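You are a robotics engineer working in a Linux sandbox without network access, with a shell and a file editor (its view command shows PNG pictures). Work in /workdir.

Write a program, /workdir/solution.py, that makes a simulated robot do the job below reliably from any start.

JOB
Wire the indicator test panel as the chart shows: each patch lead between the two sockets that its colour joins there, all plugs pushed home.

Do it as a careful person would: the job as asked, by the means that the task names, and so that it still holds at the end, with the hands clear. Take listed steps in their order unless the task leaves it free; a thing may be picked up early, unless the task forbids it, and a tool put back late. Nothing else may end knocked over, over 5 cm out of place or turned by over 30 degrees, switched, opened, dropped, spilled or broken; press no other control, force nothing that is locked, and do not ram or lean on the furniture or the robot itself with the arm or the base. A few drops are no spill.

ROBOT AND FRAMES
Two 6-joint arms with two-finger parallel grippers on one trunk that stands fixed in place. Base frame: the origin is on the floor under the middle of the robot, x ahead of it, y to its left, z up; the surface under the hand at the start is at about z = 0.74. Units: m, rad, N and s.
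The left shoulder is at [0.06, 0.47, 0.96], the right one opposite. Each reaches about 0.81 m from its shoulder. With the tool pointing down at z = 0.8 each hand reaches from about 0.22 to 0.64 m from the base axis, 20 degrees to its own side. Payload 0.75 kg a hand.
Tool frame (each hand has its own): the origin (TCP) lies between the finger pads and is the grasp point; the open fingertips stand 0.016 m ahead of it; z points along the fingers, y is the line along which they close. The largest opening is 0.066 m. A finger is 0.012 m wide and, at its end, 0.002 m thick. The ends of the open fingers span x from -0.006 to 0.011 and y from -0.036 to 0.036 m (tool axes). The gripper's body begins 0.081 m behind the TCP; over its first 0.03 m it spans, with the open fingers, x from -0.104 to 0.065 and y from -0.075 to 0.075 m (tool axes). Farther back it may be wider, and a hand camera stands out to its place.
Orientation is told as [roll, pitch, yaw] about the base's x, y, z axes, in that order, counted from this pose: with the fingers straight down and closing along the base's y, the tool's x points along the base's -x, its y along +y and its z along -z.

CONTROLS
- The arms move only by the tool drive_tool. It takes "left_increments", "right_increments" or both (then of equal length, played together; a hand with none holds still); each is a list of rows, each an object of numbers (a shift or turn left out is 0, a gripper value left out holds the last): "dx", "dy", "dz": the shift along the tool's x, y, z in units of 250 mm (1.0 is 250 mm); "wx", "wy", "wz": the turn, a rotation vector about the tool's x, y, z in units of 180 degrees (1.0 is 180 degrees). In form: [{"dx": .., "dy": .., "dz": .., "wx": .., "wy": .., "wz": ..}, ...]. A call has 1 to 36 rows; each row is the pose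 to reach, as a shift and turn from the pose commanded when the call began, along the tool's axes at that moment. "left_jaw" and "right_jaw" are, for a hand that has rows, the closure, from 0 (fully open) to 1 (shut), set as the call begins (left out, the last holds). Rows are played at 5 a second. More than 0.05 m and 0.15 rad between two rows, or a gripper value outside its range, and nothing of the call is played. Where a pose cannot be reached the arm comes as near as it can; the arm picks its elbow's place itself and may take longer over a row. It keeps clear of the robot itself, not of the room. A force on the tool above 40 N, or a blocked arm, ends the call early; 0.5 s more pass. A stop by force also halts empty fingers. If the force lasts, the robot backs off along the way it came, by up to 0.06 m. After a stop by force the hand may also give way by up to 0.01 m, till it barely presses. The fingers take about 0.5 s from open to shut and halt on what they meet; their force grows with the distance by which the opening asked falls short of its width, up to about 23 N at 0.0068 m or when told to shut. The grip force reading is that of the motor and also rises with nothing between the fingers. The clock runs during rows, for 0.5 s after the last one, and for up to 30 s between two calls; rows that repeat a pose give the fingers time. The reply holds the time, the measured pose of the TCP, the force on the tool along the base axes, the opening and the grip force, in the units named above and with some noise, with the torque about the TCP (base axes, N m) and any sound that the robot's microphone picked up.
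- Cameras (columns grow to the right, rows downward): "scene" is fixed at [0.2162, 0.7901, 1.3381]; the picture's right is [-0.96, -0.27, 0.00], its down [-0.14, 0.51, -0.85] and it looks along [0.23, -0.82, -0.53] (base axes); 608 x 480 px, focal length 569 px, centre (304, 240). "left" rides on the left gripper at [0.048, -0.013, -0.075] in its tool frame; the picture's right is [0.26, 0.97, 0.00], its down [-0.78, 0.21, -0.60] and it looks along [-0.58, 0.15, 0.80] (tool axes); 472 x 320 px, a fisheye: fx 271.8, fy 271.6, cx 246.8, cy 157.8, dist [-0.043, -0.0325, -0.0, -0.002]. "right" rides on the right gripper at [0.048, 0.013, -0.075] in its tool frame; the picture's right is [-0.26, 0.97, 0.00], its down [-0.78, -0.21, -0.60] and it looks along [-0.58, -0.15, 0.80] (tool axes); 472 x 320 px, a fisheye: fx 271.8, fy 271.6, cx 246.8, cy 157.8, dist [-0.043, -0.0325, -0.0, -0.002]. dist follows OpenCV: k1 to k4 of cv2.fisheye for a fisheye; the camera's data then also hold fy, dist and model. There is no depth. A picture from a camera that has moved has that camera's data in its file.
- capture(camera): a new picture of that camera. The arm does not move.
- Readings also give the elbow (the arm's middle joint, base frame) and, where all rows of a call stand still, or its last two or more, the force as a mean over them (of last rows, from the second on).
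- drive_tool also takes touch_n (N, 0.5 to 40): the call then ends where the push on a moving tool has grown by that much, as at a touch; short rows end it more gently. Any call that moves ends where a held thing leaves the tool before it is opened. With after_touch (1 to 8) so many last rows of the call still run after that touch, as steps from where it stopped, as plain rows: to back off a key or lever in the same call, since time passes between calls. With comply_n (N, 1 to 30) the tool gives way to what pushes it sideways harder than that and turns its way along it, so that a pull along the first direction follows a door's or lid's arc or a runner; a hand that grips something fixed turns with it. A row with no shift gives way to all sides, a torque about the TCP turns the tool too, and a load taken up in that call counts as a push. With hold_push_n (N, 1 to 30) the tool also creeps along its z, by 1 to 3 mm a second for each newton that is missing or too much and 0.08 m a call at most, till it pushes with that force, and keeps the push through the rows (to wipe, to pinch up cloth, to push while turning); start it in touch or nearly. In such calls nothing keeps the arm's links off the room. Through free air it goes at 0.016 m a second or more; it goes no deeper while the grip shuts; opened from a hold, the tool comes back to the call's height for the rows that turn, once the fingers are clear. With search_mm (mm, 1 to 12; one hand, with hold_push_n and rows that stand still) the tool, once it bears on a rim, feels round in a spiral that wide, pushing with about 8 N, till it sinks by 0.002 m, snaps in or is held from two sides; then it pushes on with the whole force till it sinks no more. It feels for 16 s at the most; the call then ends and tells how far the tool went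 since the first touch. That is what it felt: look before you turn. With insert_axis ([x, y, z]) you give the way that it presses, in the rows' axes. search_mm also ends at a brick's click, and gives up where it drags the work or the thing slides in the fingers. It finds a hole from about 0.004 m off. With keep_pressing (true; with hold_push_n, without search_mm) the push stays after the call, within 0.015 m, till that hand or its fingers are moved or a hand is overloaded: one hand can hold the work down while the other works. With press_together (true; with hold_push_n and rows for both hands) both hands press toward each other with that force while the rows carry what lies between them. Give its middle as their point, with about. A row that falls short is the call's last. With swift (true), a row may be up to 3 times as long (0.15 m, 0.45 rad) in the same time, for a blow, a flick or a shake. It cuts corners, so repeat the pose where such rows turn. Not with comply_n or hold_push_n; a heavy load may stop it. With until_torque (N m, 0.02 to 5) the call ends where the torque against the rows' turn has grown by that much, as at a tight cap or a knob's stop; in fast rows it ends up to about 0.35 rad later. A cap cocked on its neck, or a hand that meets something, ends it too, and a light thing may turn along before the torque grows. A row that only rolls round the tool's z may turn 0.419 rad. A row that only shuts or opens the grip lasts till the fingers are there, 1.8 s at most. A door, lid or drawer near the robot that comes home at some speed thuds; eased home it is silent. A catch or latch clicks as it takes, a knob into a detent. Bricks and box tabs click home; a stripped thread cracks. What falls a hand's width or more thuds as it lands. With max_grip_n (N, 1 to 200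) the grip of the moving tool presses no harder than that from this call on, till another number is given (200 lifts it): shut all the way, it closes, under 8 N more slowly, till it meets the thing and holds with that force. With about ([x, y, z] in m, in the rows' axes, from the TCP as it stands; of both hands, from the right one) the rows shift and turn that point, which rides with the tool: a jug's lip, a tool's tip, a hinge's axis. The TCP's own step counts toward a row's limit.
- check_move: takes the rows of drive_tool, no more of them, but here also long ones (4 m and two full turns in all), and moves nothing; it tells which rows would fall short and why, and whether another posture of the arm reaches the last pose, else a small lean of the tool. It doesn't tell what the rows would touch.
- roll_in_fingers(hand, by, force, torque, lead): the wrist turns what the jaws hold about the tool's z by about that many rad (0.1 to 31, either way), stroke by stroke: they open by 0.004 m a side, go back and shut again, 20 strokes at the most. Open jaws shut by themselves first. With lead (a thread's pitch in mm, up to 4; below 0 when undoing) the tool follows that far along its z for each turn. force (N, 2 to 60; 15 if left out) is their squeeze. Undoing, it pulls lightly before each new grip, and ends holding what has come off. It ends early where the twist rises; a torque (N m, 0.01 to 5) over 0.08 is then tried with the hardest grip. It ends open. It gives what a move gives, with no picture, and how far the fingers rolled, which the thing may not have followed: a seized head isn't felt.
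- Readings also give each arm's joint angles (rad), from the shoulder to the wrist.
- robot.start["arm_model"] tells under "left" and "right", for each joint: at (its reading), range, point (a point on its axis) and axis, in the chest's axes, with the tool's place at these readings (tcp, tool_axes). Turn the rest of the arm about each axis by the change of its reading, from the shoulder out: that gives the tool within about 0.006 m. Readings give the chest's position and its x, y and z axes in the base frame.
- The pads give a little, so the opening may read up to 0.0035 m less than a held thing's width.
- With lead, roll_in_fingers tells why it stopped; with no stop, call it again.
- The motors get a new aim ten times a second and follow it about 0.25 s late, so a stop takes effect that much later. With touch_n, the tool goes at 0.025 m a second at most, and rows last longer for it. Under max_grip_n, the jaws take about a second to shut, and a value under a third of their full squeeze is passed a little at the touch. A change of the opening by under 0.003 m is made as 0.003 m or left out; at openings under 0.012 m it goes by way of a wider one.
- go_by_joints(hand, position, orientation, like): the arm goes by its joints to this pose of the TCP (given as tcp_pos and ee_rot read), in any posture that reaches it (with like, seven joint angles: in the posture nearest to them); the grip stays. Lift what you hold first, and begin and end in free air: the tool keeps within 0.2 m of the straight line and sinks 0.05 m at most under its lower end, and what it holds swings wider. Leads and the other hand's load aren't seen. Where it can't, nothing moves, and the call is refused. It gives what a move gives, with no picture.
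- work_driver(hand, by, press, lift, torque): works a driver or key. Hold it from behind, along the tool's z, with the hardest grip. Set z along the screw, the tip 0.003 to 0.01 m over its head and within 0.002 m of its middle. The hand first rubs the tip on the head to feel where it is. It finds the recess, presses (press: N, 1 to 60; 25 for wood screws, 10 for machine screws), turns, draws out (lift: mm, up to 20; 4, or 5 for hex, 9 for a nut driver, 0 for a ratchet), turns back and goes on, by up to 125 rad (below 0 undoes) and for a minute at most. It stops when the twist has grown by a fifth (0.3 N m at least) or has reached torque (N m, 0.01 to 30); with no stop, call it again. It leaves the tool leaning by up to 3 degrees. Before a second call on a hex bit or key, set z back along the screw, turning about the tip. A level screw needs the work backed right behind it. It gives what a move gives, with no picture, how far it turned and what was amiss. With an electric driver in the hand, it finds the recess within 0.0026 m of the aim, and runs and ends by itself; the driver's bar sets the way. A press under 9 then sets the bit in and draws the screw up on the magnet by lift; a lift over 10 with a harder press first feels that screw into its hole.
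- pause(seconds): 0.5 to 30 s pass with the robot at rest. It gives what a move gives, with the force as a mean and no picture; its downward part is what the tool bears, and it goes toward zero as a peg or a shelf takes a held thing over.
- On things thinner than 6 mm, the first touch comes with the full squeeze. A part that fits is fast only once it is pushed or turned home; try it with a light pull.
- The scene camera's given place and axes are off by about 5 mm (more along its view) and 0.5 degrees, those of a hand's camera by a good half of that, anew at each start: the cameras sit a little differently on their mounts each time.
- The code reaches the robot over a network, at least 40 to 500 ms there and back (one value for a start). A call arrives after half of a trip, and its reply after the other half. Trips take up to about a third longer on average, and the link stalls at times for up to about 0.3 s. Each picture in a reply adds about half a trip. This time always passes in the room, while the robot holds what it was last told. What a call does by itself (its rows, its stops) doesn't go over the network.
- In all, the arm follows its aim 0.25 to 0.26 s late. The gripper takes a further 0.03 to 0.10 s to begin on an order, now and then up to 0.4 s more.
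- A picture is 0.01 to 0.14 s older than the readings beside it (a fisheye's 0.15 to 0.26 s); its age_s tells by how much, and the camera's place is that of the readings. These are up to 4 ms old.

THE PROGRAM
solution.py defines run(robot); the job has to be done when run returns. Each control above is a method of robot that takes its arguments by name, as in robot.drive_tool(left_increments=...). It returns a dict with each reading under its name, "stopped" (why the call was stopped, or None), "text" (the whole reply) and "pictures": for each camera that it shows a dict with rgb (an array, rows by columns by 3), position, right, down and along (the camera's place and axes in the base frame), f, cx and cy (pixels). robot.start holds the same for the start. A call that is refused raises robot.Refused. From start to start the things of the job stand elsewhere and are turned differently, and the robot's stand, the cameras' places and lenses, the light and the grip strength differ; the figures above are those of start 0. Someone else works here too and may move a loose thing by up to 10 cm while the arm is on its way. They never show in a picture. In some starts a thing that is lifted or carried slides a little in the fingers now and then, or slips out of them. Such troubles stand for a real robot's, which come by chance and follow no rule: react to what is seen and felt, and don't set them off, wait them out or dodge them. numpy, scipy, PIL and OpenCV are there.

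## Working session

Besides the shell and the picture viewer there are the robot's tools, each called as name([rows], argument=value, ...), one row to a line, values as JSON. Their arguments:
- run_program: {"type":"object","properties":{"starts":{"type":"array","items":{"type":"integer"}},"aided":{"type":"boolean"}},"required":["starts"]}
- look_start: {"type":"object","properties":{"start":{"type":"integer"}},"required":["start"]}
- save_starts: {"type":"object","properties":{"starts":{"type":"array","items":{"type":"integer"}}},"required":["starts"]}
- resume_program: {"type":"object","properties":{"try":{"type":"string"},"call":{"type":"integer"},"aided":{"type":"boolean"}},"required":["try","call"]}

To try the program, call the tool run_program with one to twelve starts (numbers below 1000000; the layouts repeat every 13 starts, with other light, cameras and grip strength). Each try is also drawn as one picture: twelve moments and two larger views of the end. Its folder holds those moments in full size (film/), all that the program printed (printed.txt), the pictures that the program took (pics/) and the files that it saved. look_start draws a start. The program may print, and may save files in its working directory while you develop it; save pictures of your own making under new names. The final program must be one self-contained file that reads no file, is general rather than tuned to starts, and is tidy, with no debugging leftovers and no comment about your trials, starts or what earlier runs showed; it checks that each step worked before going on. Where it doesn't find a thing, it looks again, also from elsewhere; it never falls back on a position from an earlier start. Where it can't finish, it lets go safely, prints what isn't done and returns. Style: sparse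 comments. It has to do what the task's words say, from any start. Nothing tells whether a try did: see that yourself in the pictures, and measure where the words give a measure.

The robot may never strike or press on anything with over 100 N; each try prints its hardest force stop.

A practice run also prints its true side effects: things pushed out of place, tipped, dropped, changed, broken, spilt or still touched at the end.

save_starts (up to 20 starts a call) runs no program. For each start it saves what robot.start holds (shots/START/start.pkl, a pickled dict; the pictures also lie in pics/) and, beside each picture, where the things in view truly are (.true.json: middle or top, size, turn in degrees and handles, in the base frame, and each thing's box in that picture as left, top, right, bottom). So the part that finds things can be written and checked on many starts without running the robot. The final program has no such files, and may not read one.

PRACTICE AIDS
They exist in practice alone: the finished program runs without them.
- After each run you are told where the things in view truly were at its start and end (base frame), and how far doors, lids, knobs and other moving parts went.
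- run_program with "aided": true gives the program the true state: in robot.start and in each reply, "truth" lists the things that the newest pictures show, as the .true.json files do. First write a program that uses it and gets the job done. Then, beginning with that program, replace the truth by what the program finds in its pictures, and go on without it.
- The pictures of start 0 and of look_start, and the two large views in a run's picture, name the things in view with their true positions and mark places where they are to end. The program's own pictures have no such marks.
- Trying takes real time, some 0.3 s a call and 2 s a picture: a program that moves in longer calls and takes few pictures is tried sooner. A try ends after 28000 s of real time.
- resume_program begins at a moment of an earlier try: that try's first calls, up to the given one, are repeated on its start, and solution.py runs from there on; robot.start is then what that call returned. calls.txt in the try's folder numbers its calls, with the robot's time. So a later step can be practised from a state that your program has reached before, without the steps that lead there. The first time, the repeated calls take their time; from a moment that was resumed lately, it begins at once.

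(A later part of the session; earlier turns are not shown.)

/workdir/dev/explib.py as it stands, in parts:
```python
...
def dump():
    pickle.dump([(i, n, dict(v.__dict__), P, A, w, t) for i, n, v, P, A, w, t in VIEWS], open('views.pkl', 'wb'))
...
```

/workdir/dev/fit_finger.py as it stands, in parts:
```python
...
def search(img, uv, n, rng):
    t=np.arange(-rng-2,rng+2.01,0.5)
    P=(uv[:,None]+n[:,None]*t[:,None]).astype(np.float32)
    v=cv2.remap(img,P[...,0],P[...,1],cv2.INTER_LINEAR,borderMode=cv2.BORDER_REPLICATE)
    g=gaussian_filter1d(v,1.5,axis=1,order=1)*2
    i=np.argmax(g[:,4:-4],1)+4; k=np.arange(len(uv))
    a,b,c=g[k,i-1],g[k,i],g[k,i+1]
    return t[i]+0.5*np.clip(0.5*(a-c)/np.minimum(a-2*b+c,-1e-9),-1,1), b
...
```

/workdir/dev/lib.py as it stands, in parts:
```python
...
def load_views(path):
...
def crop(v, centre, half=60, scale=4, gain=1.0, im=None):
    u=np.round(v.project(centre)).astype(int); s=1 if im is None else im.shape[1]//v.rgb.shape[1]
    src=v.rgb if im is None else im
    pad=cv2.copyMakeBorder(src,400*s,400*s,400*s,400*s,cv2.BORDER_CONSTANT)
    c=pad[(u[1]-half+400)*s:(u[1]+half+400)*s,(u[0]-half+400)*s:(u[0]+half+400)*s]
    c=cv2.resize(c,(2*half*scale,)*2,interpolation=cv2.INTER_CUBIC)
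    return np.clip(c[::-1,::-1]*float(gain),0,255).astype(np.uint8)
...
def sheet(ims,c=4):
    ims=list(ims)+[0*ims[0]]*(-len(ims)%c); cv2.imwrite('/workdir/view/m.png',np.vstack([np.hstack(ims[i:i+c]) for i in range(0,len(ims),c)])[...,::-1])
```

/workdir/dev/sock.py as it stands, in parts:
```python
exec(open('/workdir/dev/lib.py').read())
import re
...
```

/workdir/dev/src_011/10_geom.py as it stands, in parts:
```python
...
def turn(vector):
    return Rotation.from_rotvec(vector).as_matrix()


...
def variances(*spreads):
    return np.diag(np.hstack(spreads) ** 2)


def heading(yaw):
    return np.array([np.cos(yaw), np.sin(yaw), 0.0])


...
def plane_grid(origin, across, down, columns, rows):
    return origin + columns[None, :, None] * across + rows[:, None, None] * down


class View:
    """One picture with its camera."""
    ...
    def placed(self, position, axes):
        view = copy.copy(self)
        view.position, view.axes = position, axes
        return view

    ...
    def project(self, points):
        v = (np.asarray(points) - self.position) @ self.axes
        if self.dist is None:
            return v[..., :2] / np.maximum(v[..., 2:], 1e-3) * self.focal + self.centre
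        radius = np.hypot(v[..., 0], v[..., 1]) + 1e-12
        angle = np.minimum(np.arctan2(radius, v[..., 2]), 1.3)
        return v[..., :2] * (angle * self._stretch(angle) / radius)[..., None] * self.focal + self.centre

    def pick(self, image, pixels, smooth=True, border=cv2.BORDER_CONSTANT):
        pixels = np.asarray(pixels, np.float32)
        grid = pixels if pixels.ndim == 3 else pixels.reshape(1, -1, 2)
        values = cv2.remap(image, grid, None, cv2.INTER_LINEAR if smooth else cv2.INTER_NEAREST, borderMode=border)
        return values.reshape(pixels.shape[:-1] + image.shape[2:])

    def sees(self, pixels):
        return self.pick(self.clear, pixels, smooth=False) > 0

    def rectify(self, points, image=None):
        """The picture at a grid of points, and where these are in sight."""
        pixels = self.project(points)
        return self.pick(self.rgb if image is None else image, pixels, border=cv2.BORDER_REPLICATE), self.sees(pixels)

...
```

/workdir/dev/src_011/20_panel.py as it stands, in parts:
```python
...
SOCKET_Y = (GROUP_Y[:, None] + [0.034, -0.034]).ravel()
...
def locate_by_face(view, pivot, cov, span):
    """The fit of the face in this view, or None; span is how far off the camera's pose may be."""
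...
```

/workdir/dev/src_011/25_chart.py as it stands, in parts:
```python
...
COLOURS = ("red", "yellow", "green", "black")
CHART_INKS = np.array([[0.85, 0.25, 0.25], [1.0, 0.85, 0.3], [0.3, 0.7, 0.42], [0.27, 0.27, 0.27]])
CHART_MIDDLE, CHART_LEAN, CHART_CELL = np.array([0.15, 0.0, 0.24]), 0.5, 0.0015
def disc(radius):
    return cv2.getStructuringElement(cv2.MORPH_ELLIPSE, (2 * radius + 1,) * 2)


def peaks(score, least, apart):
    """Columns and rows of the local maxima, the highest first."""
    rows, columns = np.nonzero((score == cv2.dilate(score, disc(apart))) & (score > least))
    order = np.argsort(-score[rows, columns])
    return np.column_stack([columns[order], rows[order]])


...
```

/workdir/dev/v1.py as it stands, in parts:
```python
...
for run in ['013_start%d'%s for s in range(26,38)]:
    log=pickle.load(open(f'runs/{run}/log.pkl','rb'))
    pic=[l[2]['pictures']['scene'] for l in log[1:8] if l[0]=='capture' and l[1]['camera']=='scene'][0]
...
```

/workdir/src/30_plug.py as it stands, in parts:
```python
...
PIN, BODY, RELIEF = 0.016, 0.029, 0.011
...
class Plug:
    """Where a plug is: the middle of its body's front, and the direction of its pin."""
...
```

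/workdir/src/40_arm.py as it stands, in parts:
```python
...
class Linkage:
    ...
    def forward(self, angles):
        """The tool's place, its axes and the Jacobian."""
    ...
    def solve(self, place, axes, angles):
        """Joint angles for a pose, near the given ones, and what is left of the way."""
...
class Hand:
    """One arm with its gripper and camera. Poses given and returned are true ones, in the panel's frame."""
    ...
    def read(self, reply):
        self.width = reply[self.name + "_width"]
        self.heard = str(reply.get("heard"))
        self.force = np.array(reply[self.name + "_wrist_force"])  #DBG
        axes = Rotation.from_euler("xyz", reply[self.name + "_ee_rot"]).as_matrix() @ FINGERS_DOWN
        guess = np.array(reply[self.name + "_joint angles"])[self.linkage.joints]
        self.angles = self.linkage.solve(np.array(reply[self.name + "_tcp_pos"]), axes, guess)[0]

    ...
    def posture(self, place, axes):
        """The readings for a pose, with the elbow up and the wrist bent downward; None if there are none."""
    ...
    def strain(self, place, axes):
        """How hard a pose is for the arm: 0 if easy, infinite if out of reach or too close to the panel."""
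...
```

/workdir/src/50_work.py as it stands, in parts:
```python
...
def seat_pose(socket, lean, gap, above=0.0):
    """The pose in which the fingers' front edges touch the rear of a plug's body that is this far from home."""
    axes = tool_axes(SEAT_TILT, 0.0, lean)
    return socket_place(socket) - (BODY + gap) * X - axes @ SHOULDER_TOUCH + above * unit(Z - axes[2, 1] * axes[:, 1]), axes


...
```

View /workdir/view/m.png

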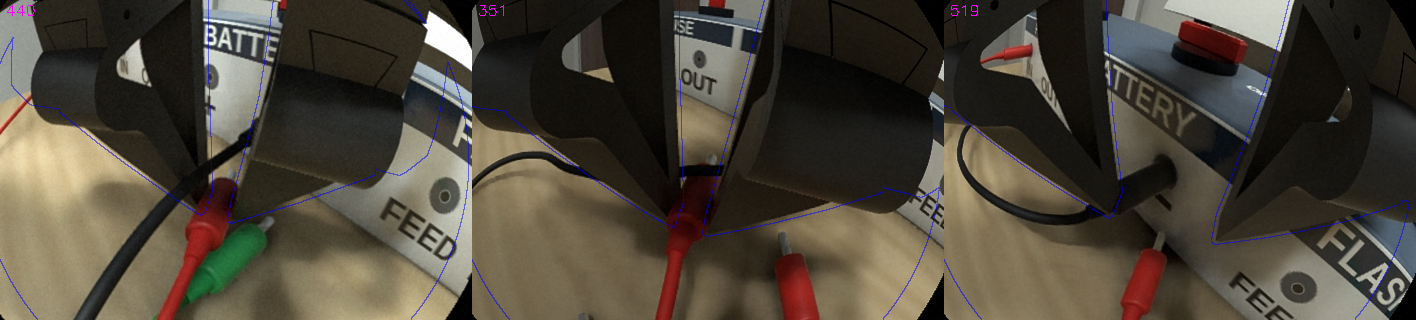

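```bash
cd /workdir; cat > dev/meas.py <<'E'
exec(open('/workdir/dev/lib.py').read())
import re
out=[]
for f in sorted(glob.glob(f'runs/{sys.argv[1]}_*/dbg.txt')):
    run=f.split('/')[1]; want={}; col=None
    for l in open(f):
        m=re.search(r'MOVE \w+ (\w+)',l)
        if m: col=m.group(1); k=0
        m=re.match(r'\[(\d+)\]   measured \[(.*?)\] yp \[(.*?)\]',l)
        if m:
            tip=np.array([float(x) for x in m.group(2).split()])/1000; y,p=np.radians([float(x) for x in m.group(3).split()])
            ax=heading(y)*np.cos(p)+Z*np.sin(p); want[int(m.group(1))]=(col,tip-PIN*ax,ax,k); k+=1
    if not want: continue
    for v in load_views(f'runs/{run}/views.pkl'):
        if v[0] in want: out.append((run[-2:],v[0],dict(v[2].__dict__),*want[v[0]]))
pickle.dump(out,open('dev/meas.pkl','wb')); print(len(out))
E
python3 dev/meas.py 013; cat > dev/v4.py <<'E'
exec(open('/workdir/dev/lib.py').read())
D=pickle.load(open('dev/meas.pkl','rb')); R=[]
def feats(v,p):
    line=p.front+np.arange(-0.02,0.0131,0.0005)[:,None]*p.axis
    px=v.project(line); c=v.pick(cv2.GaussianBlur(v.rgb,(0,0),1.0).astype(np.float32),px)+8; ok=v.sees(px)
    r,g,b=c.T; body=np.arange(len(r))<36
    f={'red':(r-g)/r,'green':(g-r)/g,'yellow':(np.minimum(r,g)-b)/g,'black':1-c.max(1)/np.median(c.max(1)[body&ok])}
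    return {k:float(np.sort(x[ok])[-3]) for k,x in f.items()}
for run,i,vd,col,front,ax,k in D:
    v=View.__new__(View); v.__dict__.update(vd); p=Plug(col,front,ax); R.append((run,i,col,k,feats(v,p),v,p))
ims=[]
for c in COLOURS:
    S=sorted([r for r in R if r[2]!=c],key=lambda r:-r[4][c])
    print(c,' '.join('%s/%d%s:%.2f'%(r[0],r[1],r[2][0],r[4][c]) for r in S[:16]),'| med %.2f'%S[len(S)//2][4][c])
    for r in S[:16 if c=='black' else 3 if c!='yellow' else 2]:
        im=np.ascontiguousarray(crop(r[5],r[6].front,45,2,1.3)); cv2.putText(im,'%s/%d %s%.2f'%(r[0],r[1],c[0],r[4][c]),(3,12),0,0.45,(255,0,255)); ims.append(im)
sheet(ims,8)
E
python3 dev/v4.py
```

```text
222
red 27/410b:0.73 34/661y:0.73 35/444y:0.26 35/300y:0.26 35/448y:0.26 35/652y:0.25 29/441y:0.24 29/445y:0.24 29/283y:0.24 28/324y:0.23 35/656y:0.23 29/673y:0.23 31/776y:0.23 31/814y:0.23 31/810y:0.23 28/605y:0.22 | med 0.08
yellow 30/885r:0.88 30/909r:0.87 30/844b:0.82 34/761g:0.62 29/219r:0.27 31/180r:0.22 31/154r:0.22 31/85r:0.20 31/81r:0.20 31/203r:0.20 28/357r:0.20 30/881r:0.20 29/85r:0.20 28/450r:0.19 35/235r:0.19 35/51r:0.19 | med 0.11
green 36/687y:0.65 36/683y:0.63 30/844b:0.56 34/411y:0.33 32/223b:0.08 27/725b:0.08 32/261b:0.08 36/900b:0.07 27/410b:0.07 27/721b:0.07 32/257b:0.06 36/649b:0.06 27/47b:0.06 32/518r:0.06 33/85b:0.06 32/734y:0.06 | med -0.02
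black 27/167r:0.78 36/351r:0.76 31/918g:0.69 31/914g:0.67 30/495y:0.66 26/778g:0.66 26/347r:0.58 34/665y:0.53 30/881r:0.46 27/163r:0.44 28/517g:0.43 28/324y:0.39 31/150r:0.34 30/491y:0.33 30/655g:0.32 36/281g:0.32 | med 0.06
```

View /workdir/view/m.png

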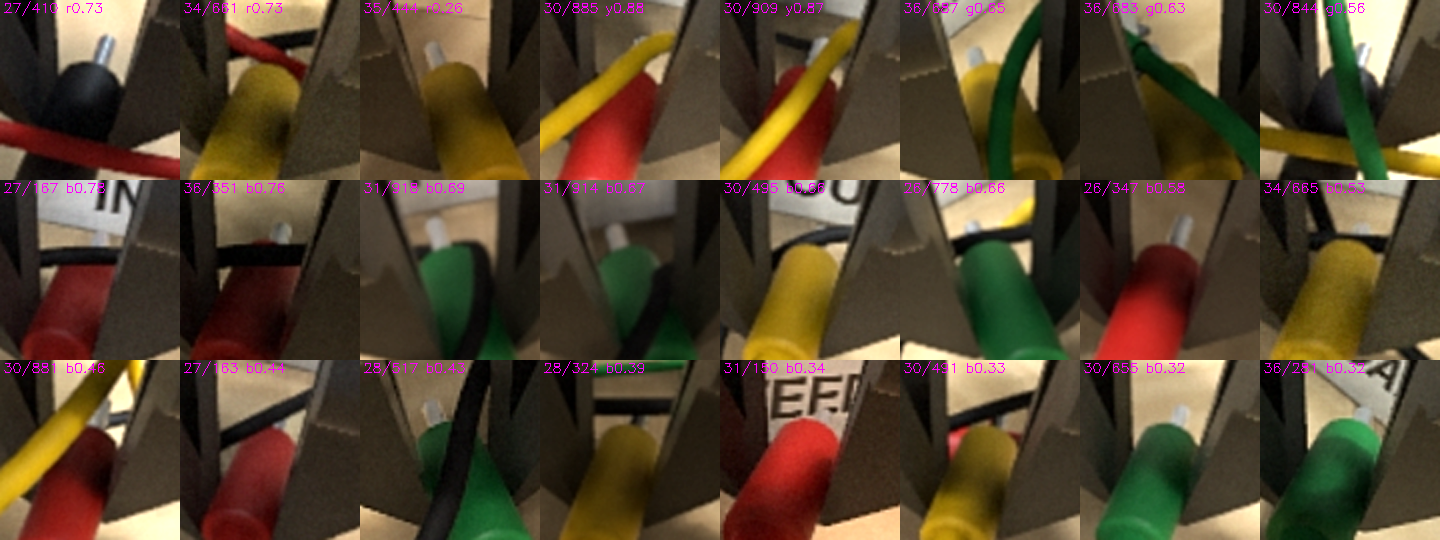

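```bash
cd /workdir; cat > dev/v5.py <<'E'
exec(open('/workdir/dev/lib.py').read())
D=pickle.load(open('dev/meas.pkl','rb')); R=[]
def feats(v,p):
    image=cv2.GaussianBlur(v.rgb,(0,0),1.0).astype(np.float32)+8
    line=v.project(p.front+np.arange(-0.016,0.0131,0.0005)[:,None]*p.axis); line=line[v.sees(line)]
    r,g,b=v.pick(image,line).T; bright=np.max([r,g,b],axis=0)
    around=v.pick(cv2.morphologyEx(image.max(axis=2),cv2.MORPH_CLOSE,disc(11)),line)
    sat=1-np.min([r,g,b],axis=0)/bright
    f={'black':(1-bright/around)*(sat<0.3)}
    return {k:float(np.sort(x)[-3]) for k,x in f.items()}
for run,i,vd,col,front,ax,k in D:
    v=View.__new__(View); v.__dict__.update(vd); p=Plug(col,front,ax); R.append((run,i,col,k,feats(v,p),v,p))
ims=[]
c='black'
S=sorted([r for r in R if r[2]!=c],key=lambda r:-r[4][c])
for r in S[:24]:
    im=np.ascontiguousarray(crop(r[5],r[6].front,45,2,1.3)); cv2.putText(im,'%s/%d %s%.2f'%(r[0],r[1],c[0],r[4][c]),(3,12),0,0.45,(255,0,255)); ims.append(im)
sheet(ims,8)
class R0: start=pickle.load(open('shots/0/start.pkl','rb'))
h=Hand(R0,'left'); h.errors[:]=0
for ox,oy in ((0.555,0.11),(0.555,0.055),(0.555,0.0),(0.504,0.0)):
    h.origin=np.array([ox,oy,0.74])
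    for s in (0,2,3,4,5):
        row=[]
        for lean in (0,10,20,30,40):
            pose=seat_pose(s,-np.radians(lean),0); a=h.posture(*pose)
            if a is None: row.append('--'); continue
            J=h.linkage.forward(a)[2]; w=np.linalg.solve(J.T,np.eye(6)[1]*2.4)[:3]
            row.append('%.0f(%.2f,%.1f)'%(np.linalg.norm(w),a[2]-h.linkage.straight_elbow,h.strain(*pose)))
        print(ox,'y=%.3f'%(oy+SOCKET_Y[s]),*row)
E
python3 dev/v5.py
```

```text
0.555 y=0.361 8(1.67,0.0) 8(1.71,0.2) 8(1.73,0.1) 8(1.74,0.0) 8(1.73,0.0)
0.555 y=0.216 8(1.39,0.0) 8(1.47,0.0) 8(1.55,0.2) 8(1.61,0.2) 8(1.65,inf)
0.555 y=0.148 9(1.16,0.0) 8(1.28,0.0) 8(1.39,0.1) 8(1.47,0.3) 8(1.53,inf)
0.555 y=0.072 11(0.80,0.0) 9(0.98,0.0) 9(1.13,0.0) 8(1.24,0.2) 8(1.33,inf)
0.555 y=0.004 -- 15(0.55,0.7) 11(0.80,0.1) 10(0.96,0.0) 9(1.09,inf)
0.555 y=0.306 8(1.59,0.0) 8(1.65,0.1) 8(1.69,0.2) 8(1.71,0.0) 8(1.73,0.0)
0.555 y=0.162 8(1.21,0.0) 8(1.32,0.0) 8(1.42,0.1) 8(1.50,0.3) 8(1.55,inf)
0.555 y=0.093 10(0.92,0.0) 9(1.08,0.0) 8(1.21,0.0) 8(1.31,0.3) 8(1.39,inf)
0.555 y=0.017 26(0.30,inf) 13(0.66,0.3) 10(0.87,0.0) 9(1.03,0.0) 9(1.14,inf)
0.555 y=-0.051 -- -- 27(0.30,inf) 13(0.63,0.6) 11(0.82,inf)
0.555 y=0.251 8(1.48,0.0) 8(1.55,0.1) 8(1.61,0.2) 8(1.66,0.1) 8(1.69,0.0)
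0.555 y=0.106 9(0.98,0.0) 9(1.13,0.0) 8(1.26,0.0) 8(1.35,0.3) 8(1.43,inf)
0.555 y=0.038 15(0.56,0.7) 11(0.80,0.0) 9(0.98,0.0) 9(1.12,0.1) 8(1.22,inf)
0.555 y=-0.038 -- -- 17(0.47,inf) 12(0.73,0.3) 10(0.89,inf)
0.555 y=-0.106 -- -- -- -- 23(0.35,inf)
0.504 y=0.251 8(1.68,0.0) 8(1.76,0.3) 8(1.82,0.7) 8(1.87,0.3) 8(1.90,0.0)
0.504 y=0.106 8(1.21,0.0) 8(1.35,0.0) 8(1.46,0.2) 8(1.56,0.8) 8(1.63,inf)
0.504 y=0.038 10(0.87,0.0) 9(1.06,0.0) 8(1.21,0.0) 8(1.34,0.5) 8(1.43,inf)
0.504 y=-0.038 -- 15(0.54,0.8) 11(0.81,0.0) 9(0.99,0.0) 9(1.13,inf)
0.504 y=-0.106 -- -- -- 16(0.51,inf) 12(0.75,inf)
```

View /workdir/view/m.png

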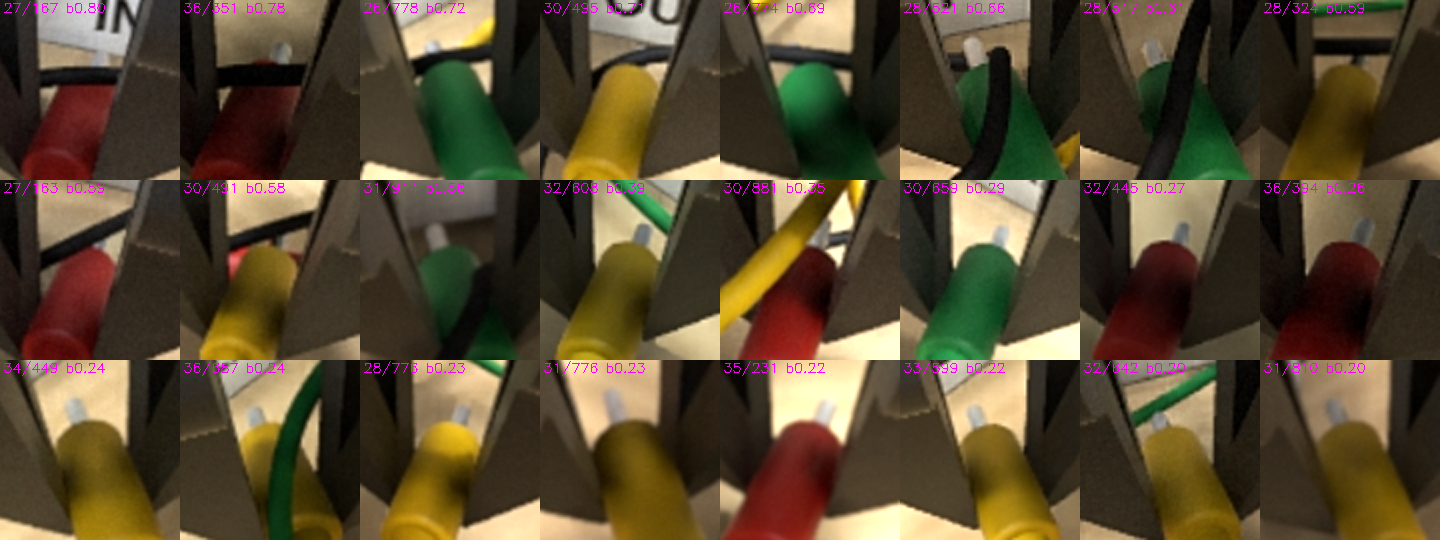

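```bash
cd /workdir; cat > dev/v6.py <<'E'
exec(open('/workdir/dev/lib.py').read())
ims=[]
for run in sorted(glob.glob('runs/01[03]_start*')):
    try: log=pickle.load(open(f'{run}/log.pkl','rb'))
    except Exception: continue
    pic=[l[2]['pictures']['scene'] for l in log[1:8] if l[0]=='capture' and l[1]['camera']=='scene'][0]
    ims.append((run[-2:],pic,log[0][2]['pictures']['scene']))
pickle.dump(ims,open('dev/scenes.pkl','wb')); print([i[0] for i in ims])
pic=ims[-1][1]
view=View(pic); view=view.placed(view.position-[0.53,0,0.74],view.axes)
fit=locate_by_face(view, np.zeros(3), variances(0.1, 0.2, 0.01, 0.005, 0.005, 0.1), (0.09, 0.2, 0.02, 0))
print(fit.x[:3]*1000,fit.inliers.sum(),fit.share)
view=view.placed(view.position + fit.x[:3], view.axes)
grid = plane_grid(CHART_MIDDLE, -Y, -turn(Y * CHART_LEAN) @ Z, np.arange(-0.33, 0.33, CHART_CELL), np.arange(-0.16, 0.16, CHART_CELL))
image, seen = view.rectify(grid); im=cv2.resize(image,None,fx=2,fy=2)
image = cv2.GaussianBlur(image.astype(np.float32), (0, 0), 1.0)
tint = image / (cv2.blur(cv2.dilate(image, disc(12)), (15, 15)) + 1)
ink = 1 - tint.min(axis=2)
solid = cv2.GaussianBlur(cv2.erode(ink, disc(2)), (0, 0), 1.0) - cv2.medianBlur((255 * ink).astype(np.uint8), 19) / np.float32(255)
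dots = peaks(solid * seen, 0.15, 7)[:80]
for c,r in dots:
    cv2.circle(im,(int(2*c),int(2*r)),2,(255,0,255),-1); cv2.putText(im,COLOURS[np.linalg.norm(CHART_INKS - tint[r, c], axis=1).argmin()][0],(int(2*c)+4,int(2*r)),0,0.4,(0,0,255))
cv2.imwrite('view/m.png',im[...,::-1])
E
python3 dev/v6.py; cat > dev/errs.py <<'E'
import glob,re,sys,numpy as np
E=[]
for f in sorted(glob.glob(f'/workdir/runs/{sys.argv[1]}_*/dbg.txt')):
    for l in open(f):
        m=re.match(r'\[(\d+)\]   go . \[(.*?)\] err \[(.*?)\]',l)
        if m: E.append((np.linalg.norm([float(x) for x in m.group(3).split()]),f.split('/')[-2][-2:],m.group(1),m.group(2).split()[2]))
E.sort(reverse=True); print(len(E),[sum(e[0]>t for e in E) for t in (8,10,12,15,20)]); print(' '.join('%.0f:%s/%s(z%s)'%e for e in E[:36]))
E
python3 dev/errs.py 013
```

```text
['13', '14', '15', '16', '17', '18', '19', '20', '21', '22', '23', '24', '26', '27', '28', '29', '30', '31', '32', '33', '34', '35', '36', '37']
[-15.1 -73.2   9.8] 394 0.9656862745098039
5440 [np.int64(138), np.int64(110), np.int64(93), np.int64(85), np.int64(74)]
1261:35/1082(z170.) 1148:35/1078(z170.) 1040:35/1075(z170.) 1025:35/1119(z130.) 924:35/1086(z160.) 907:35/1111(z130.) 891:35/1052(z108.7) 887:35/1115(z150.) 819:35/1105(z130.) 815:35/1058(z89.) 813:35/1108(z150.) 810:35/1071(z170.) 786:35/998(z170.) 736:35/1055(z79.2) 702:35/993(z170.) 604:35/989(z170.) 547:35/984(z170.) 520:35/1019(z130.) 502:35/1045(z75.9) 396:35/973(z79.2) 391:35/1063(z242.3) 370:35/967(z160.) 358:35/1049(z245.6) 357:35/975(z89.) 357:35/970(z160.) 227:35/965(z170.) 183:35/968(z73.8) 157:35/948(z160.) 153:35/963(z170.) 144:35/959(z170.) 136:35/1021(z150.) 133:35/951(z160.) 125:35/947(z146.9) 125:35/971(z108.7) 109:35/953(z160.) 94:35/943(z17.7)
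```

View /workdir/view/m.png

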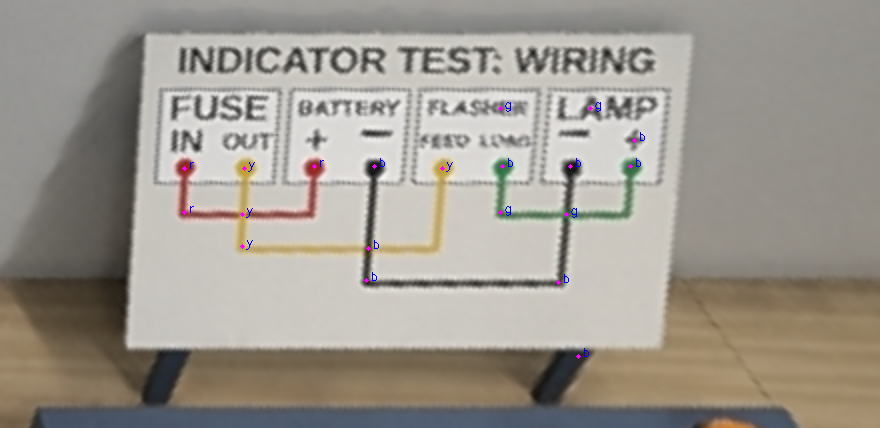

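```bash
cd /workdir; wc -l src/*.py; cat src/10_geom.py src/20_panel.py src/25_chart.py
```

```text
  160 src/10_geom.py
  163 src/20_panel.py
   42 src/25_chart.py
  101 src/30_plug.py
   86 src/35_table.py
  293 src/40_arm.py
  226 src/50_work.py
  143 src/60_plan.py
  221 src/70_job.py
 1435 total
"""Wires the indicator test panel as its chart shows.

All work is done in the panel's frame: origin on the table under the middle of the socket face,
x into the panel, y to the left, z up. The printed face serves as a marker from which the hand
cameras learn where the hands truly are.
"""
import copy
import functools
import itertools

import cv2
import numpy as np
from scipy.linalg import block_diag
from scipy.ndimage import gaussian_filter1d
from scipy.spatial.transform import Rotation

X, Y, Z = np.eye(3)
FINGERS_DOWN = np.diag([-1.0, 1.0, -1.0])


def turn(vector):
    return Rotation.from_rotvec(vector).as_matrix()


def turn_between(start, end):
    return Rotation.from_matrix(end @ start.T).as_rotvec()


def unit(v):
    v = np.asarray(v, float)
    return v / (np.linalg.norm(v, axis=-1, keepdims=True) + 1e-12)


def variances(*spreads):
    return np.diag(np.hstack(spreads) ** 2)


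def heading(yaw):
    return np.array([np.cos(yaw), np.sin(yaw), 0.0])


def wrap(angle):
    return (angle + np.pi) % (2 * np.pi) - np.pi


def tool_axes(tilt, yaw=0.0, lean=0.0):
    """Fingers tilted forward along the heading yaw, the hand leaning about that heading."""
    return turn(Z * yaw) @ turn(X * lean) @ turn(-Y * tilt) @ FINGERS_DOWN


def plane_grid(origin, across, down, columns, rows):
    return origin + columns[None, :, None] * across + rows[:, None, None] * down


class View:
    """One picture with its camera."""

    def __init__(self, picture):
        self.rgb = np.ascontiguousarray(picture["rgb"], np.uint8)
        self.position = np.array(picture["position"], float)
        u, _, vt = np.linalg.svd(np.column_stack([picture[k] for k in ("right", "down", "along")]))
        self.axes = u @ vt
        self.focal = np.array([picture["f"], picture.get("fy", picture["f"])], float)
        self.centre = np.array([picture["cx"], picture["cy"]], float)
        self.dist = np.array(picture["dist"], float) if picture.get("model") == "fisheye" else None
        self.clear = np.ones(self.rgb.shape[:2], np.uint8)
        if self.dist is not None:
            rows, columns = np.indices(self.clear.shape)
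            radius = np.hypot(columns - self.centre[0], rows - self.centre[1])
            self.clear[radius > 0.9 * self.focal[0]] = 0

    def placed(self, position, axes):
        view = copy.copy(self)
        view.position, view.axes = position, axes
        return view

    def _stretch(self, angle):
        k, a2 = self.dist, angle * angle
        return 1 + a2 * (k[0] + a2 * (k[1] + a2 * (k[2] + a2 * k[3])))

    def project(self, points):
        v = (np.asarray(points) - self.position) @ self.axes
        if self.dist is None:
            return v[..., :2] / np.maximum(v[..., 2:], 1e-3) * self.focal + self.centre
        radius = np.hypot(v[..., 0], v[..., 1]) + 1e-12
        angle = np.minimum(np.arctan2(radius, v[..., 2]), 1.3)
        return v[..., :2] * (angle * self._stretch(angle) / radius)[..., None] * self.focal + self.centre

    def pick(self, image, pixels, smooth=True, border=cv2.BORDER_CONSTANT):
        pixels = np.asarray(pixels, np.float32)
        grid = pixels if pixels.ndim == 3 else pixels.reshape(1, -1, 2)
        values = cv2.remap(image, grid, None, cv2.INTER_LINEAR if smooth else cv2.INTER_NEAREST, borderMode=border)
        return values.reshape(pixels.shape[:-1] + image.shape[2:])

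    def sees(self, pixels):
        return self.pick(self.clear, pixels, smooth=False) > 0

    def rectify(self, points, image=None):
        """The picture at a grid of points, and where these are in sight."""
        pixels = self.project(points)
        return self.pick(self.rgb if image is None else image, pixels, border=cv2.BORDER_REPLICATE), self.sees(pixels)

    def outline(self, points, tangents, outwards):
        """Pixels of edge points, and the edge's normals there on the side of the outward directions."""
        pixels = self.project(points)
        along = unit(self.project(points + 1e-4 * tangents) - pixels)
        normals = np.column_stack([along[:, 1], -along[:, 0]])
        side = ((self.project(points + 1e-4 * outwards) - pixels) * normals).sum(1)
        return pixels, normals * np.sign(side)[:, None]


def find_edges(view, image, pixels, normals, reach):
    """Offset and height of the best rise of the image along each normal."""
    steps = np.arange(-reach - 2, reach + 2.01, 0.5)
    profile = view.pick(image, pixels[:, None] + normals[:, None] * steps[:, None], border=cv2.BORDER_REPLICATE)
    slope = 2 * gaussian_filter1d(profile, 1.5, axis=1, order=1)
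    nearness = 1 - 0.4 * (steps / (reach + 1)) ** 2
    best = np.argmax((slope * nearness)[:, 3:-3], axis=1) + 3
    a, b, c = (slope[np.arange(len(best)), best + k] for k in (-1, 0, 1))
    peaked = (b >= a - 0.02 * abs(b)) & (b >= c - 0.02 * abs(b))
    fraction = np.clip(0.5 * (a - c) / np.minimum(a - 2 * b + c, -1e-9), -1, 1)
    return steps[best] + 0.5 * fraction, np.where(peaked, b, 0.0)


class EdgeFit:
    """Moves a model's outline onto the edges of an image that is brighter outside it.

    outline(x) gives pixels and normals; prior and cov are what is known of x beforehand.
    """

    def __init__(self, view, image, outline, prior, cov, reaches, least, start=None, weights=1.0, noise=0.6):
        prior, spread = np.asarray(prior, float), np.linalg.cholesky(cov)
        x = prior.copy() if start is None else np.array(start, float)
        for reach in reaches:
            pixels, normals = outline(x)
            offsets, heights = find_edges(view, image, pixels, normals, reach)
            self.visible = view.sees(pixels) & view.sees(pixels + 2 * normals) & view.sees(pixels - 2 * normals)
            found = self.visible & (heights > least) & view.sees(pixels + normals * offsets[:, None])
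            slopes = np.column_stack([((outline(x + 1e-3 * d)[0] - pixels) * normals).sum(1) * 1e3
                                      for d in spread.T])
            known, step, scale = np.linalg.solve(spread, x - prior), np.zeros(len(x)), max(0.5, reach / 4)
            for _ in range(6):
                misses = offsets - slopes @ step
                weight = found * weights / (1 + (misses / scale) ** 2) ** 2 / max(noise, scale) ** 2
                normal = (slopes.T * weight) @ slopes + np.eye(len(x))
                step = np.linalg.solve(normal, (slopes.T * weight) @ offsets - known)
            x = x + spread @ step
        self.x = x
        self.misses = offsets - slopes @ step
        self.inliers = found & (np.abs(self.misses) < 1.0)
        self.share = self.inliers.sum() / max(1, self.visible.sum())
        self.cov = spread @ np.linalg.inv(normal) @ spread.T
        self.surprise = np.linalg.norm(known + step)


def edge_points(start, end, outward, count):
    start, end = np.array(start, float), np.array(end, float)
    points = start + (end - start) * ((np.arange(count) + 0.5) / count)[:, None]
    return np.stack([points, np.tile(unit(end - start), (count, 1)), np.tile(outward, (count, 1))], axis=1)


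# ---------------------------------------------------------------- the panel

PANEL_HALF, FACE_LOW, FACE_HIGH = 0.289, 0.0033, 0.077
GROUP_Y = 0.145 * np.array([1.5, 0.5, -0.5, -1.5])
SOCKET_Y = (GROUP_Y[:, None] + [0.034, -0.034]).ravel()
SOCKET_Z, DISC_RADIUS = 0.04, 0.00805
BAND_HALF, BAND_LOW, BAND_HIGH = 0.068, 0.0577, 0.0749
SOCKET_NAMES = ["FUSE IN", "FUSE OUT", "BATTERY +", "BATTERY -", "FLASHER FEED", "FLASHER LOAD", "LAMP -", "LAMP +"]
# Sizes of the printed words: the groups' titles, and the labels under the sockets.
TITLE_WIDTHS = (0.046, 0.084, 0.083, 0.052)
LABEL_SIZES = ((0.02, 0.015), (0.045, 0.015), (0.012, 0.013), (0.02, 0.005),
               (0.047, 0.012), (0.047, 0.012), (0.02, 0.005), (0.012, 0.013))


def socket_place(number):
    return np.array([0.0, SOCKET_Y[number], SOCKET_Z])


def face_edges():
    """Points, tangents and directions from dark to light on the printed face."""
    parts = []
    for y in GROUP_Y:
        left, right = y + BAND_HALF, y - BAND_HALF
        parts.append(edge_points([0, left, BAND_LOW], [0, right, BAND_LOW], -Z, 26))
        parts.append(edge_points([0, left, BAND_HIGH], [0, right, BAND_HIGH], Z, 14))
        for end, outward in ((left, Y), (right, -Y)):
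            parts.append(edge_points([0, end, BAND_LOW + 0.002], [0, end, BAND_HIGH - 0.002], outward, 5))
    for number in range(len(SOCKET_Y)):
        angles = np.linspace(0, 2 * np.pi, 16, endpoint=False)
        radial = np.outer(np.cos(angles), Y) + np.outer(np.sin(angles), Z)
        parts.append(np.stack([socket_place(number) + DISC_RADIUS * radial, np.cross(X, radial), radial], axis=1))
    parts.append(edge_points([0, PANEL_HALF, FACE_LOW], [0, -PANEL_HALF, FACE_LOW], Z, 80))
    return np.concatenate(parts).transpose(1, 0, 2)


FACE_EDGES = face_edges()
FACE_CELL = 0.0025


def contrast(image, seen):
    """Brightness against that of the surroundings; zero where nothing is seen."""
    seen = seen.astype(np.float32)
    level = np.log(image.astype(np.float32) + 15)
    near, wide = (cv2.GaussianBlur(level * seen, (0, 0), s) / (cv2.GaussianBlur(seen, (0, 0), s) + 1e-3) for s in (0.9, 5))
    return np.clip(near - wide, -0.5, 0.5) * seen


def face_pattern():
    y, z = np.meshgrid(np.arange(0.30, -0.3001, -FACE_CELL), np.arange(0.083, -0.0021, -FACE_CELL))
    shade = np.where((z > FACE_LOW) & (z < FACE_HIGH) & (np.abs(y) < PANEL_HALF), 190.0, 120.0)
    for middle, width in zip(GROUP_Y, TITLE_WIDTHS):
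        shade[(np.abs(y - middle) < BAND_HALF) & (z > BAND_LOW) & (z < BAND_HIGH)] = 55
        shade[(np.abs(y - middle) < width / 2) & (z > BAND_LOW + 0.002) & (z < BAND_HIGH - 0.002)] = 110
    for middle, (width, height) in zip(SOCKET_Y, LABEL_SIZES):
        shade[np.hypot(y - middle, z - SOCKET_Z) < DISC_RADIUS] = 80
        shade[(np.abs(y - middle) < width / 2) & (z < 0.027) & (z > 0.027 - height)] = 115
    return contrast(shade, np.ones(shade.shape))


FACE_PATTERN = face_pattern()


def search_face(view, span):
    """Likely corrections (shift, turn) of the camera's pose, the best first. span: x, y, z and yaw."""
    reach_y, reach_z = (FACE_CELL * np.ceil(s / FACE_CELL) for s in span[1:3])
    columns = np.arange(-0.30 - reach_y, 0.3001 + reach_y, FACE_CELL)
    rows = np.arange(-0.083 - reach_z, 0.0021 + reach_z, FACE_CELL)
    grid = plane_grid(np.zeros(3), -Y, -Z, columns, rows)
    blue = np.ascontiguousarray(view.rgb[..., 2])

    def around(reach, step):
        return step * np.arange(-int(reach / step), int(reach / step) + 1)

    found = []
    step = float(np.clip(-0.05 * view.position[0], 0.006, 0.015))
    for depth, roll, yaw in itertools.product(around(span[0], step), (-0.04, 0.0, 0.04), around(span[3], 0.05)):
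        rotation = np.array([roll, 0.0, yaw])
        image, seen = view.placed(view.position + depth * X, turn(rotation) @ view.axes).rectify(grid, blue)
        score = cv2.matchTemplate(contrast(image, seen), FACE_PATTERN, cv2.TM_CCORR)
        score -= 0.35 * cv2.matchTemplate(seen.astype(np.float32), FACE_PATTERN ** 2, cv2.TM_CCORR)
        _, best, _, (column, row) = cv2.minMaxLoc(score)
        found.append((best, np.array([depth, column * FACE_CELL - reach_y, row * FACE_CELL - reach_z]), rotation))
    return sorted(found, key=lambda f: -f[0])


def fit_face(view, pivot, cov, start, reaches):
    """Fits a shift and a turn about the pivot that put the camera where it truly is."""
    def outline(x):
        rotation = turn(x[3:6])
        moved = view.placed(pivot + x[:3] + rotation @ (view.position - pivot), rotation @ view.axes)
        pixels, normals = moved.outline(*FACE_EDGES)
        return pixels + x[6] * normals, normals

    blue = view.rgb[..., 2].astype(np.float32)
    least = max(3.0, 0.025 * np.percentile(blue, 85))
    return EdgeFit(view, blue, outline, np.zeros(7), block_diag(cov, 0.15 ** 2), reaches, least, start=np.r_[start, 0.0])


def face_found(fit):
    on_sides = np.abs(FACE_EDGES[1][:, 2]) > 0.7
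    return fit.inliers.sum() >= 18 and fit.share > 0.55 and (fit.inliers & on_sides).sum() >= 4


def locate_by_face(view, pivot, cov, span):
    """The fit of the face in this view, or None; span is how far off the camera's pose may be."""
    fits = [fit_face(view, pivot, cov, np.zeros(6), (7, 4, 2, 1.5))] if span[1] < 0.04 else []
    if not (fits and face_found(fits[0]) and fits[0].share > 0.8):
        for _, shift, rotation in search_face(view, span)[:3]:
            start = np.r_[shift + (np.eye(3) - turn(rotation)) @ (view.position - pivot), rotation]
            fits.append(fit_face(view, pivot, cov, start, (6, 4, 3, 2, 1.5)))
    return max(filter(face_found, fits), key=lambda f: f.inliers.sum(), default=None)


# ---------------------------------------------------------------- the fingers

# One finger in the tool frame, with y counted outward from its tip's inner face.
TIP_NEAR, TIP_FAR = np.array([0.008, 0.0003, 0.017]), np.array([-0.0018, 0.0, 0.0159])
FINGER_FAR, FINGER_BACK = np.array([-0.015, 0.0035, -0.02]), np.array([0.0117, 0.0119, -0.005])
FINGER_PARTS = [
    np.array([TIP_NEAR, TIP_FAR, [-0.029, 0.007, -0.058], [-0.02, 0.03, -0.058], [0.018, 0.03, -0.04], [0.019, 0.006, -0.045]]),
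    np.array([[x, y, z] for x, z in ((0.018, -0.044), (0.025, -0.05), (0.027, -0.057), (0.02, -0.07), (-0.02, -0.07))
              for y in (0.007, 0.03)]),
]


def both_fingers(points, width):
    return [(np.asarray(points) + [0, width / 2, 0]) * [1, side, 1] for side in (1, -1)]


def finger_mask(view, width, margin=3):
    """Where the fingers are in a view that is placed in the tool frame."""
    mask = np.zeros(view.clear.shape, np.uint8)
    for part in FINGER_PARTS:
        for corners in both_fingers(part, width):
            for trio in itertools.combinations(corners, 3):
                rim = np.concatenate([np.linspace(trio[i - 1], trio[i], 6) for i in range(3)])
                cv2.fillPoly(mask, [np.round(view.project(rim)).astype(np.int32)], 1)
    return cv2.dilate(mask, cv2.getStructuringElement(cv2.MORPH_ELLIPSE, (2 * margin + 1,) * 2)) > 0


def fit_mount(view, brightest, width):
    """The camera's true place in the tool frame, from the outline of the open fingers."""
    inside = np.array([0.005, 0.003, 0.005])
    edges = np.concatenate([edge_points(a + 0.1 * (b - a), b - 0.1 * (b - a), (a + b) / 2 - inside, count) for a, b, count in
                            ((TIP_FAR, FINGER_FAR, 14), (TIP_NEAR, TIP_FAR, 8), (FINGER_BACK, TIP_NEAR, 12))])
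    points = np.concatenate(both_fingers(edges[:, 0], width))
    tangents = np.concatenate(both_fingers(edges[:, 1], 0))
    pixels = view.project(points)
    along = unit(view.project(points + 1e-4 * tangents) - pixels)
    normals = np.column_stack([along[:, 1], -along[:, 0]])
    middles = np.repeat(view.project(np.array(both_fingers(inside, width))), len(edges), axis=0)
    normals *= np.sign(((pixels - middles) * normals).sum(1))[:, None]

    def outline(x):
        return view.placed(view.position + x, view.axes).project(points), normals

    image = np.minimum(brightest, np.percentile(brightest, 60)).astype(np.float32)
    fits = [EdgeFit(view, image, outline, np.zeros(3), variances([0.005] * 3), (20, 14, 8, 4, 2), 6.0, start=start)
            for start in (np.zeros(3), 0.006 * X, -0.006 * X)]
    best = max(fits, key=lambda f: f.share)
    return (view.position + best.x, best.share)



# ---------------------------------------------------------------- the chart

COLOURS = ("red", "yellow", "green", "black")
CHART_INKS = np.array([[0.85, 0.25, 0.25], [1.0, 0.85, 0.3], [0.3, 0.7, 0.42], [0.27, 0.27, 0.27]])
CHART_MIDDLE, CHART_LEAN, CHART_CELL = np.array([0.15, 0.0, 0.24]), 0.5, 0.0015


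def disc(radius):
    return cv2.getStructuringElement(cv2.MORPH_ELLIPSE, (2 * radius + 1,) * 2)


def peaks(score, least, apart):
    """Columns and rows of the local maxima, the highest first."""
    rows, columns = np.nonzero((score == cv2.dilate(score, disc(apart))) & (score > least))
    order = np.argsort(-score[rows, columns])
    return np.column_stack([columns[order], rows[order]])


def read_chart(view):
    """The colours of the chart's row of dots, one for each socket from the left, or None."""
    grid = plane_grid(CHART_MIDDLE, -Y, -turn(Y * CHART_LEAN) @ Z,
                      np.arange(-0.33, 0.33, CHART_CELL), np.arange(-0.16, 0.16, CHART_CELL))
    image, seen = view.rectify(grid)
    image = cv2.GaussianBlur(image.astype(np.float32), (0, 0), 1.0)
    tint = image / (cv2.blur(cv2.dilate(image, disc(12)), (15, 15)) + 1)
    ink = 1 - tint.min(axis=2)
    solid = cv2.GaussianBlur(cv2.erode(ink, disc(2)), (0, 0), 1.0) - cv2.medianBlur((255 * ink).astype(np.uint8), 19) / np.float32(255)
    dots = peaks(solid * seen, 0.15, 7)[:80]
    strengths = solid[dots[:, 1], dots[:, 0]]
    shares = (SOCKET_Y[0] - SOCKET_Y) / (SOCKET_Y[0] - SOCKET_Y[-1])
    best, answer = 0.0, None
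    for first, last in itertools.permutations(dots, 2):
        if not (0.24 < (last - first)[0] * CHART_CELL < 0.4 and abs((last - first)[1]) < 0.15 * (last - first)[0]):
            continue
        gaps = np.linalg.norm(first + shares[:, None, None] * (last - first) - dots, axis=2)
        row = gaps.argmin(axis=1)
        colours = [COLOURS[np.linalg.norm(CHART_INKS - tint[r, c], axis=1).argmin()] for c, r in dots[row]]
        if gaps.min(axis=1).max() < 6 and sorted(colours) == sorted(COLOURS * 2) and strengths[row].sum() > best:
            best, answer = strengths[row].sum(), colours
    return answer
```

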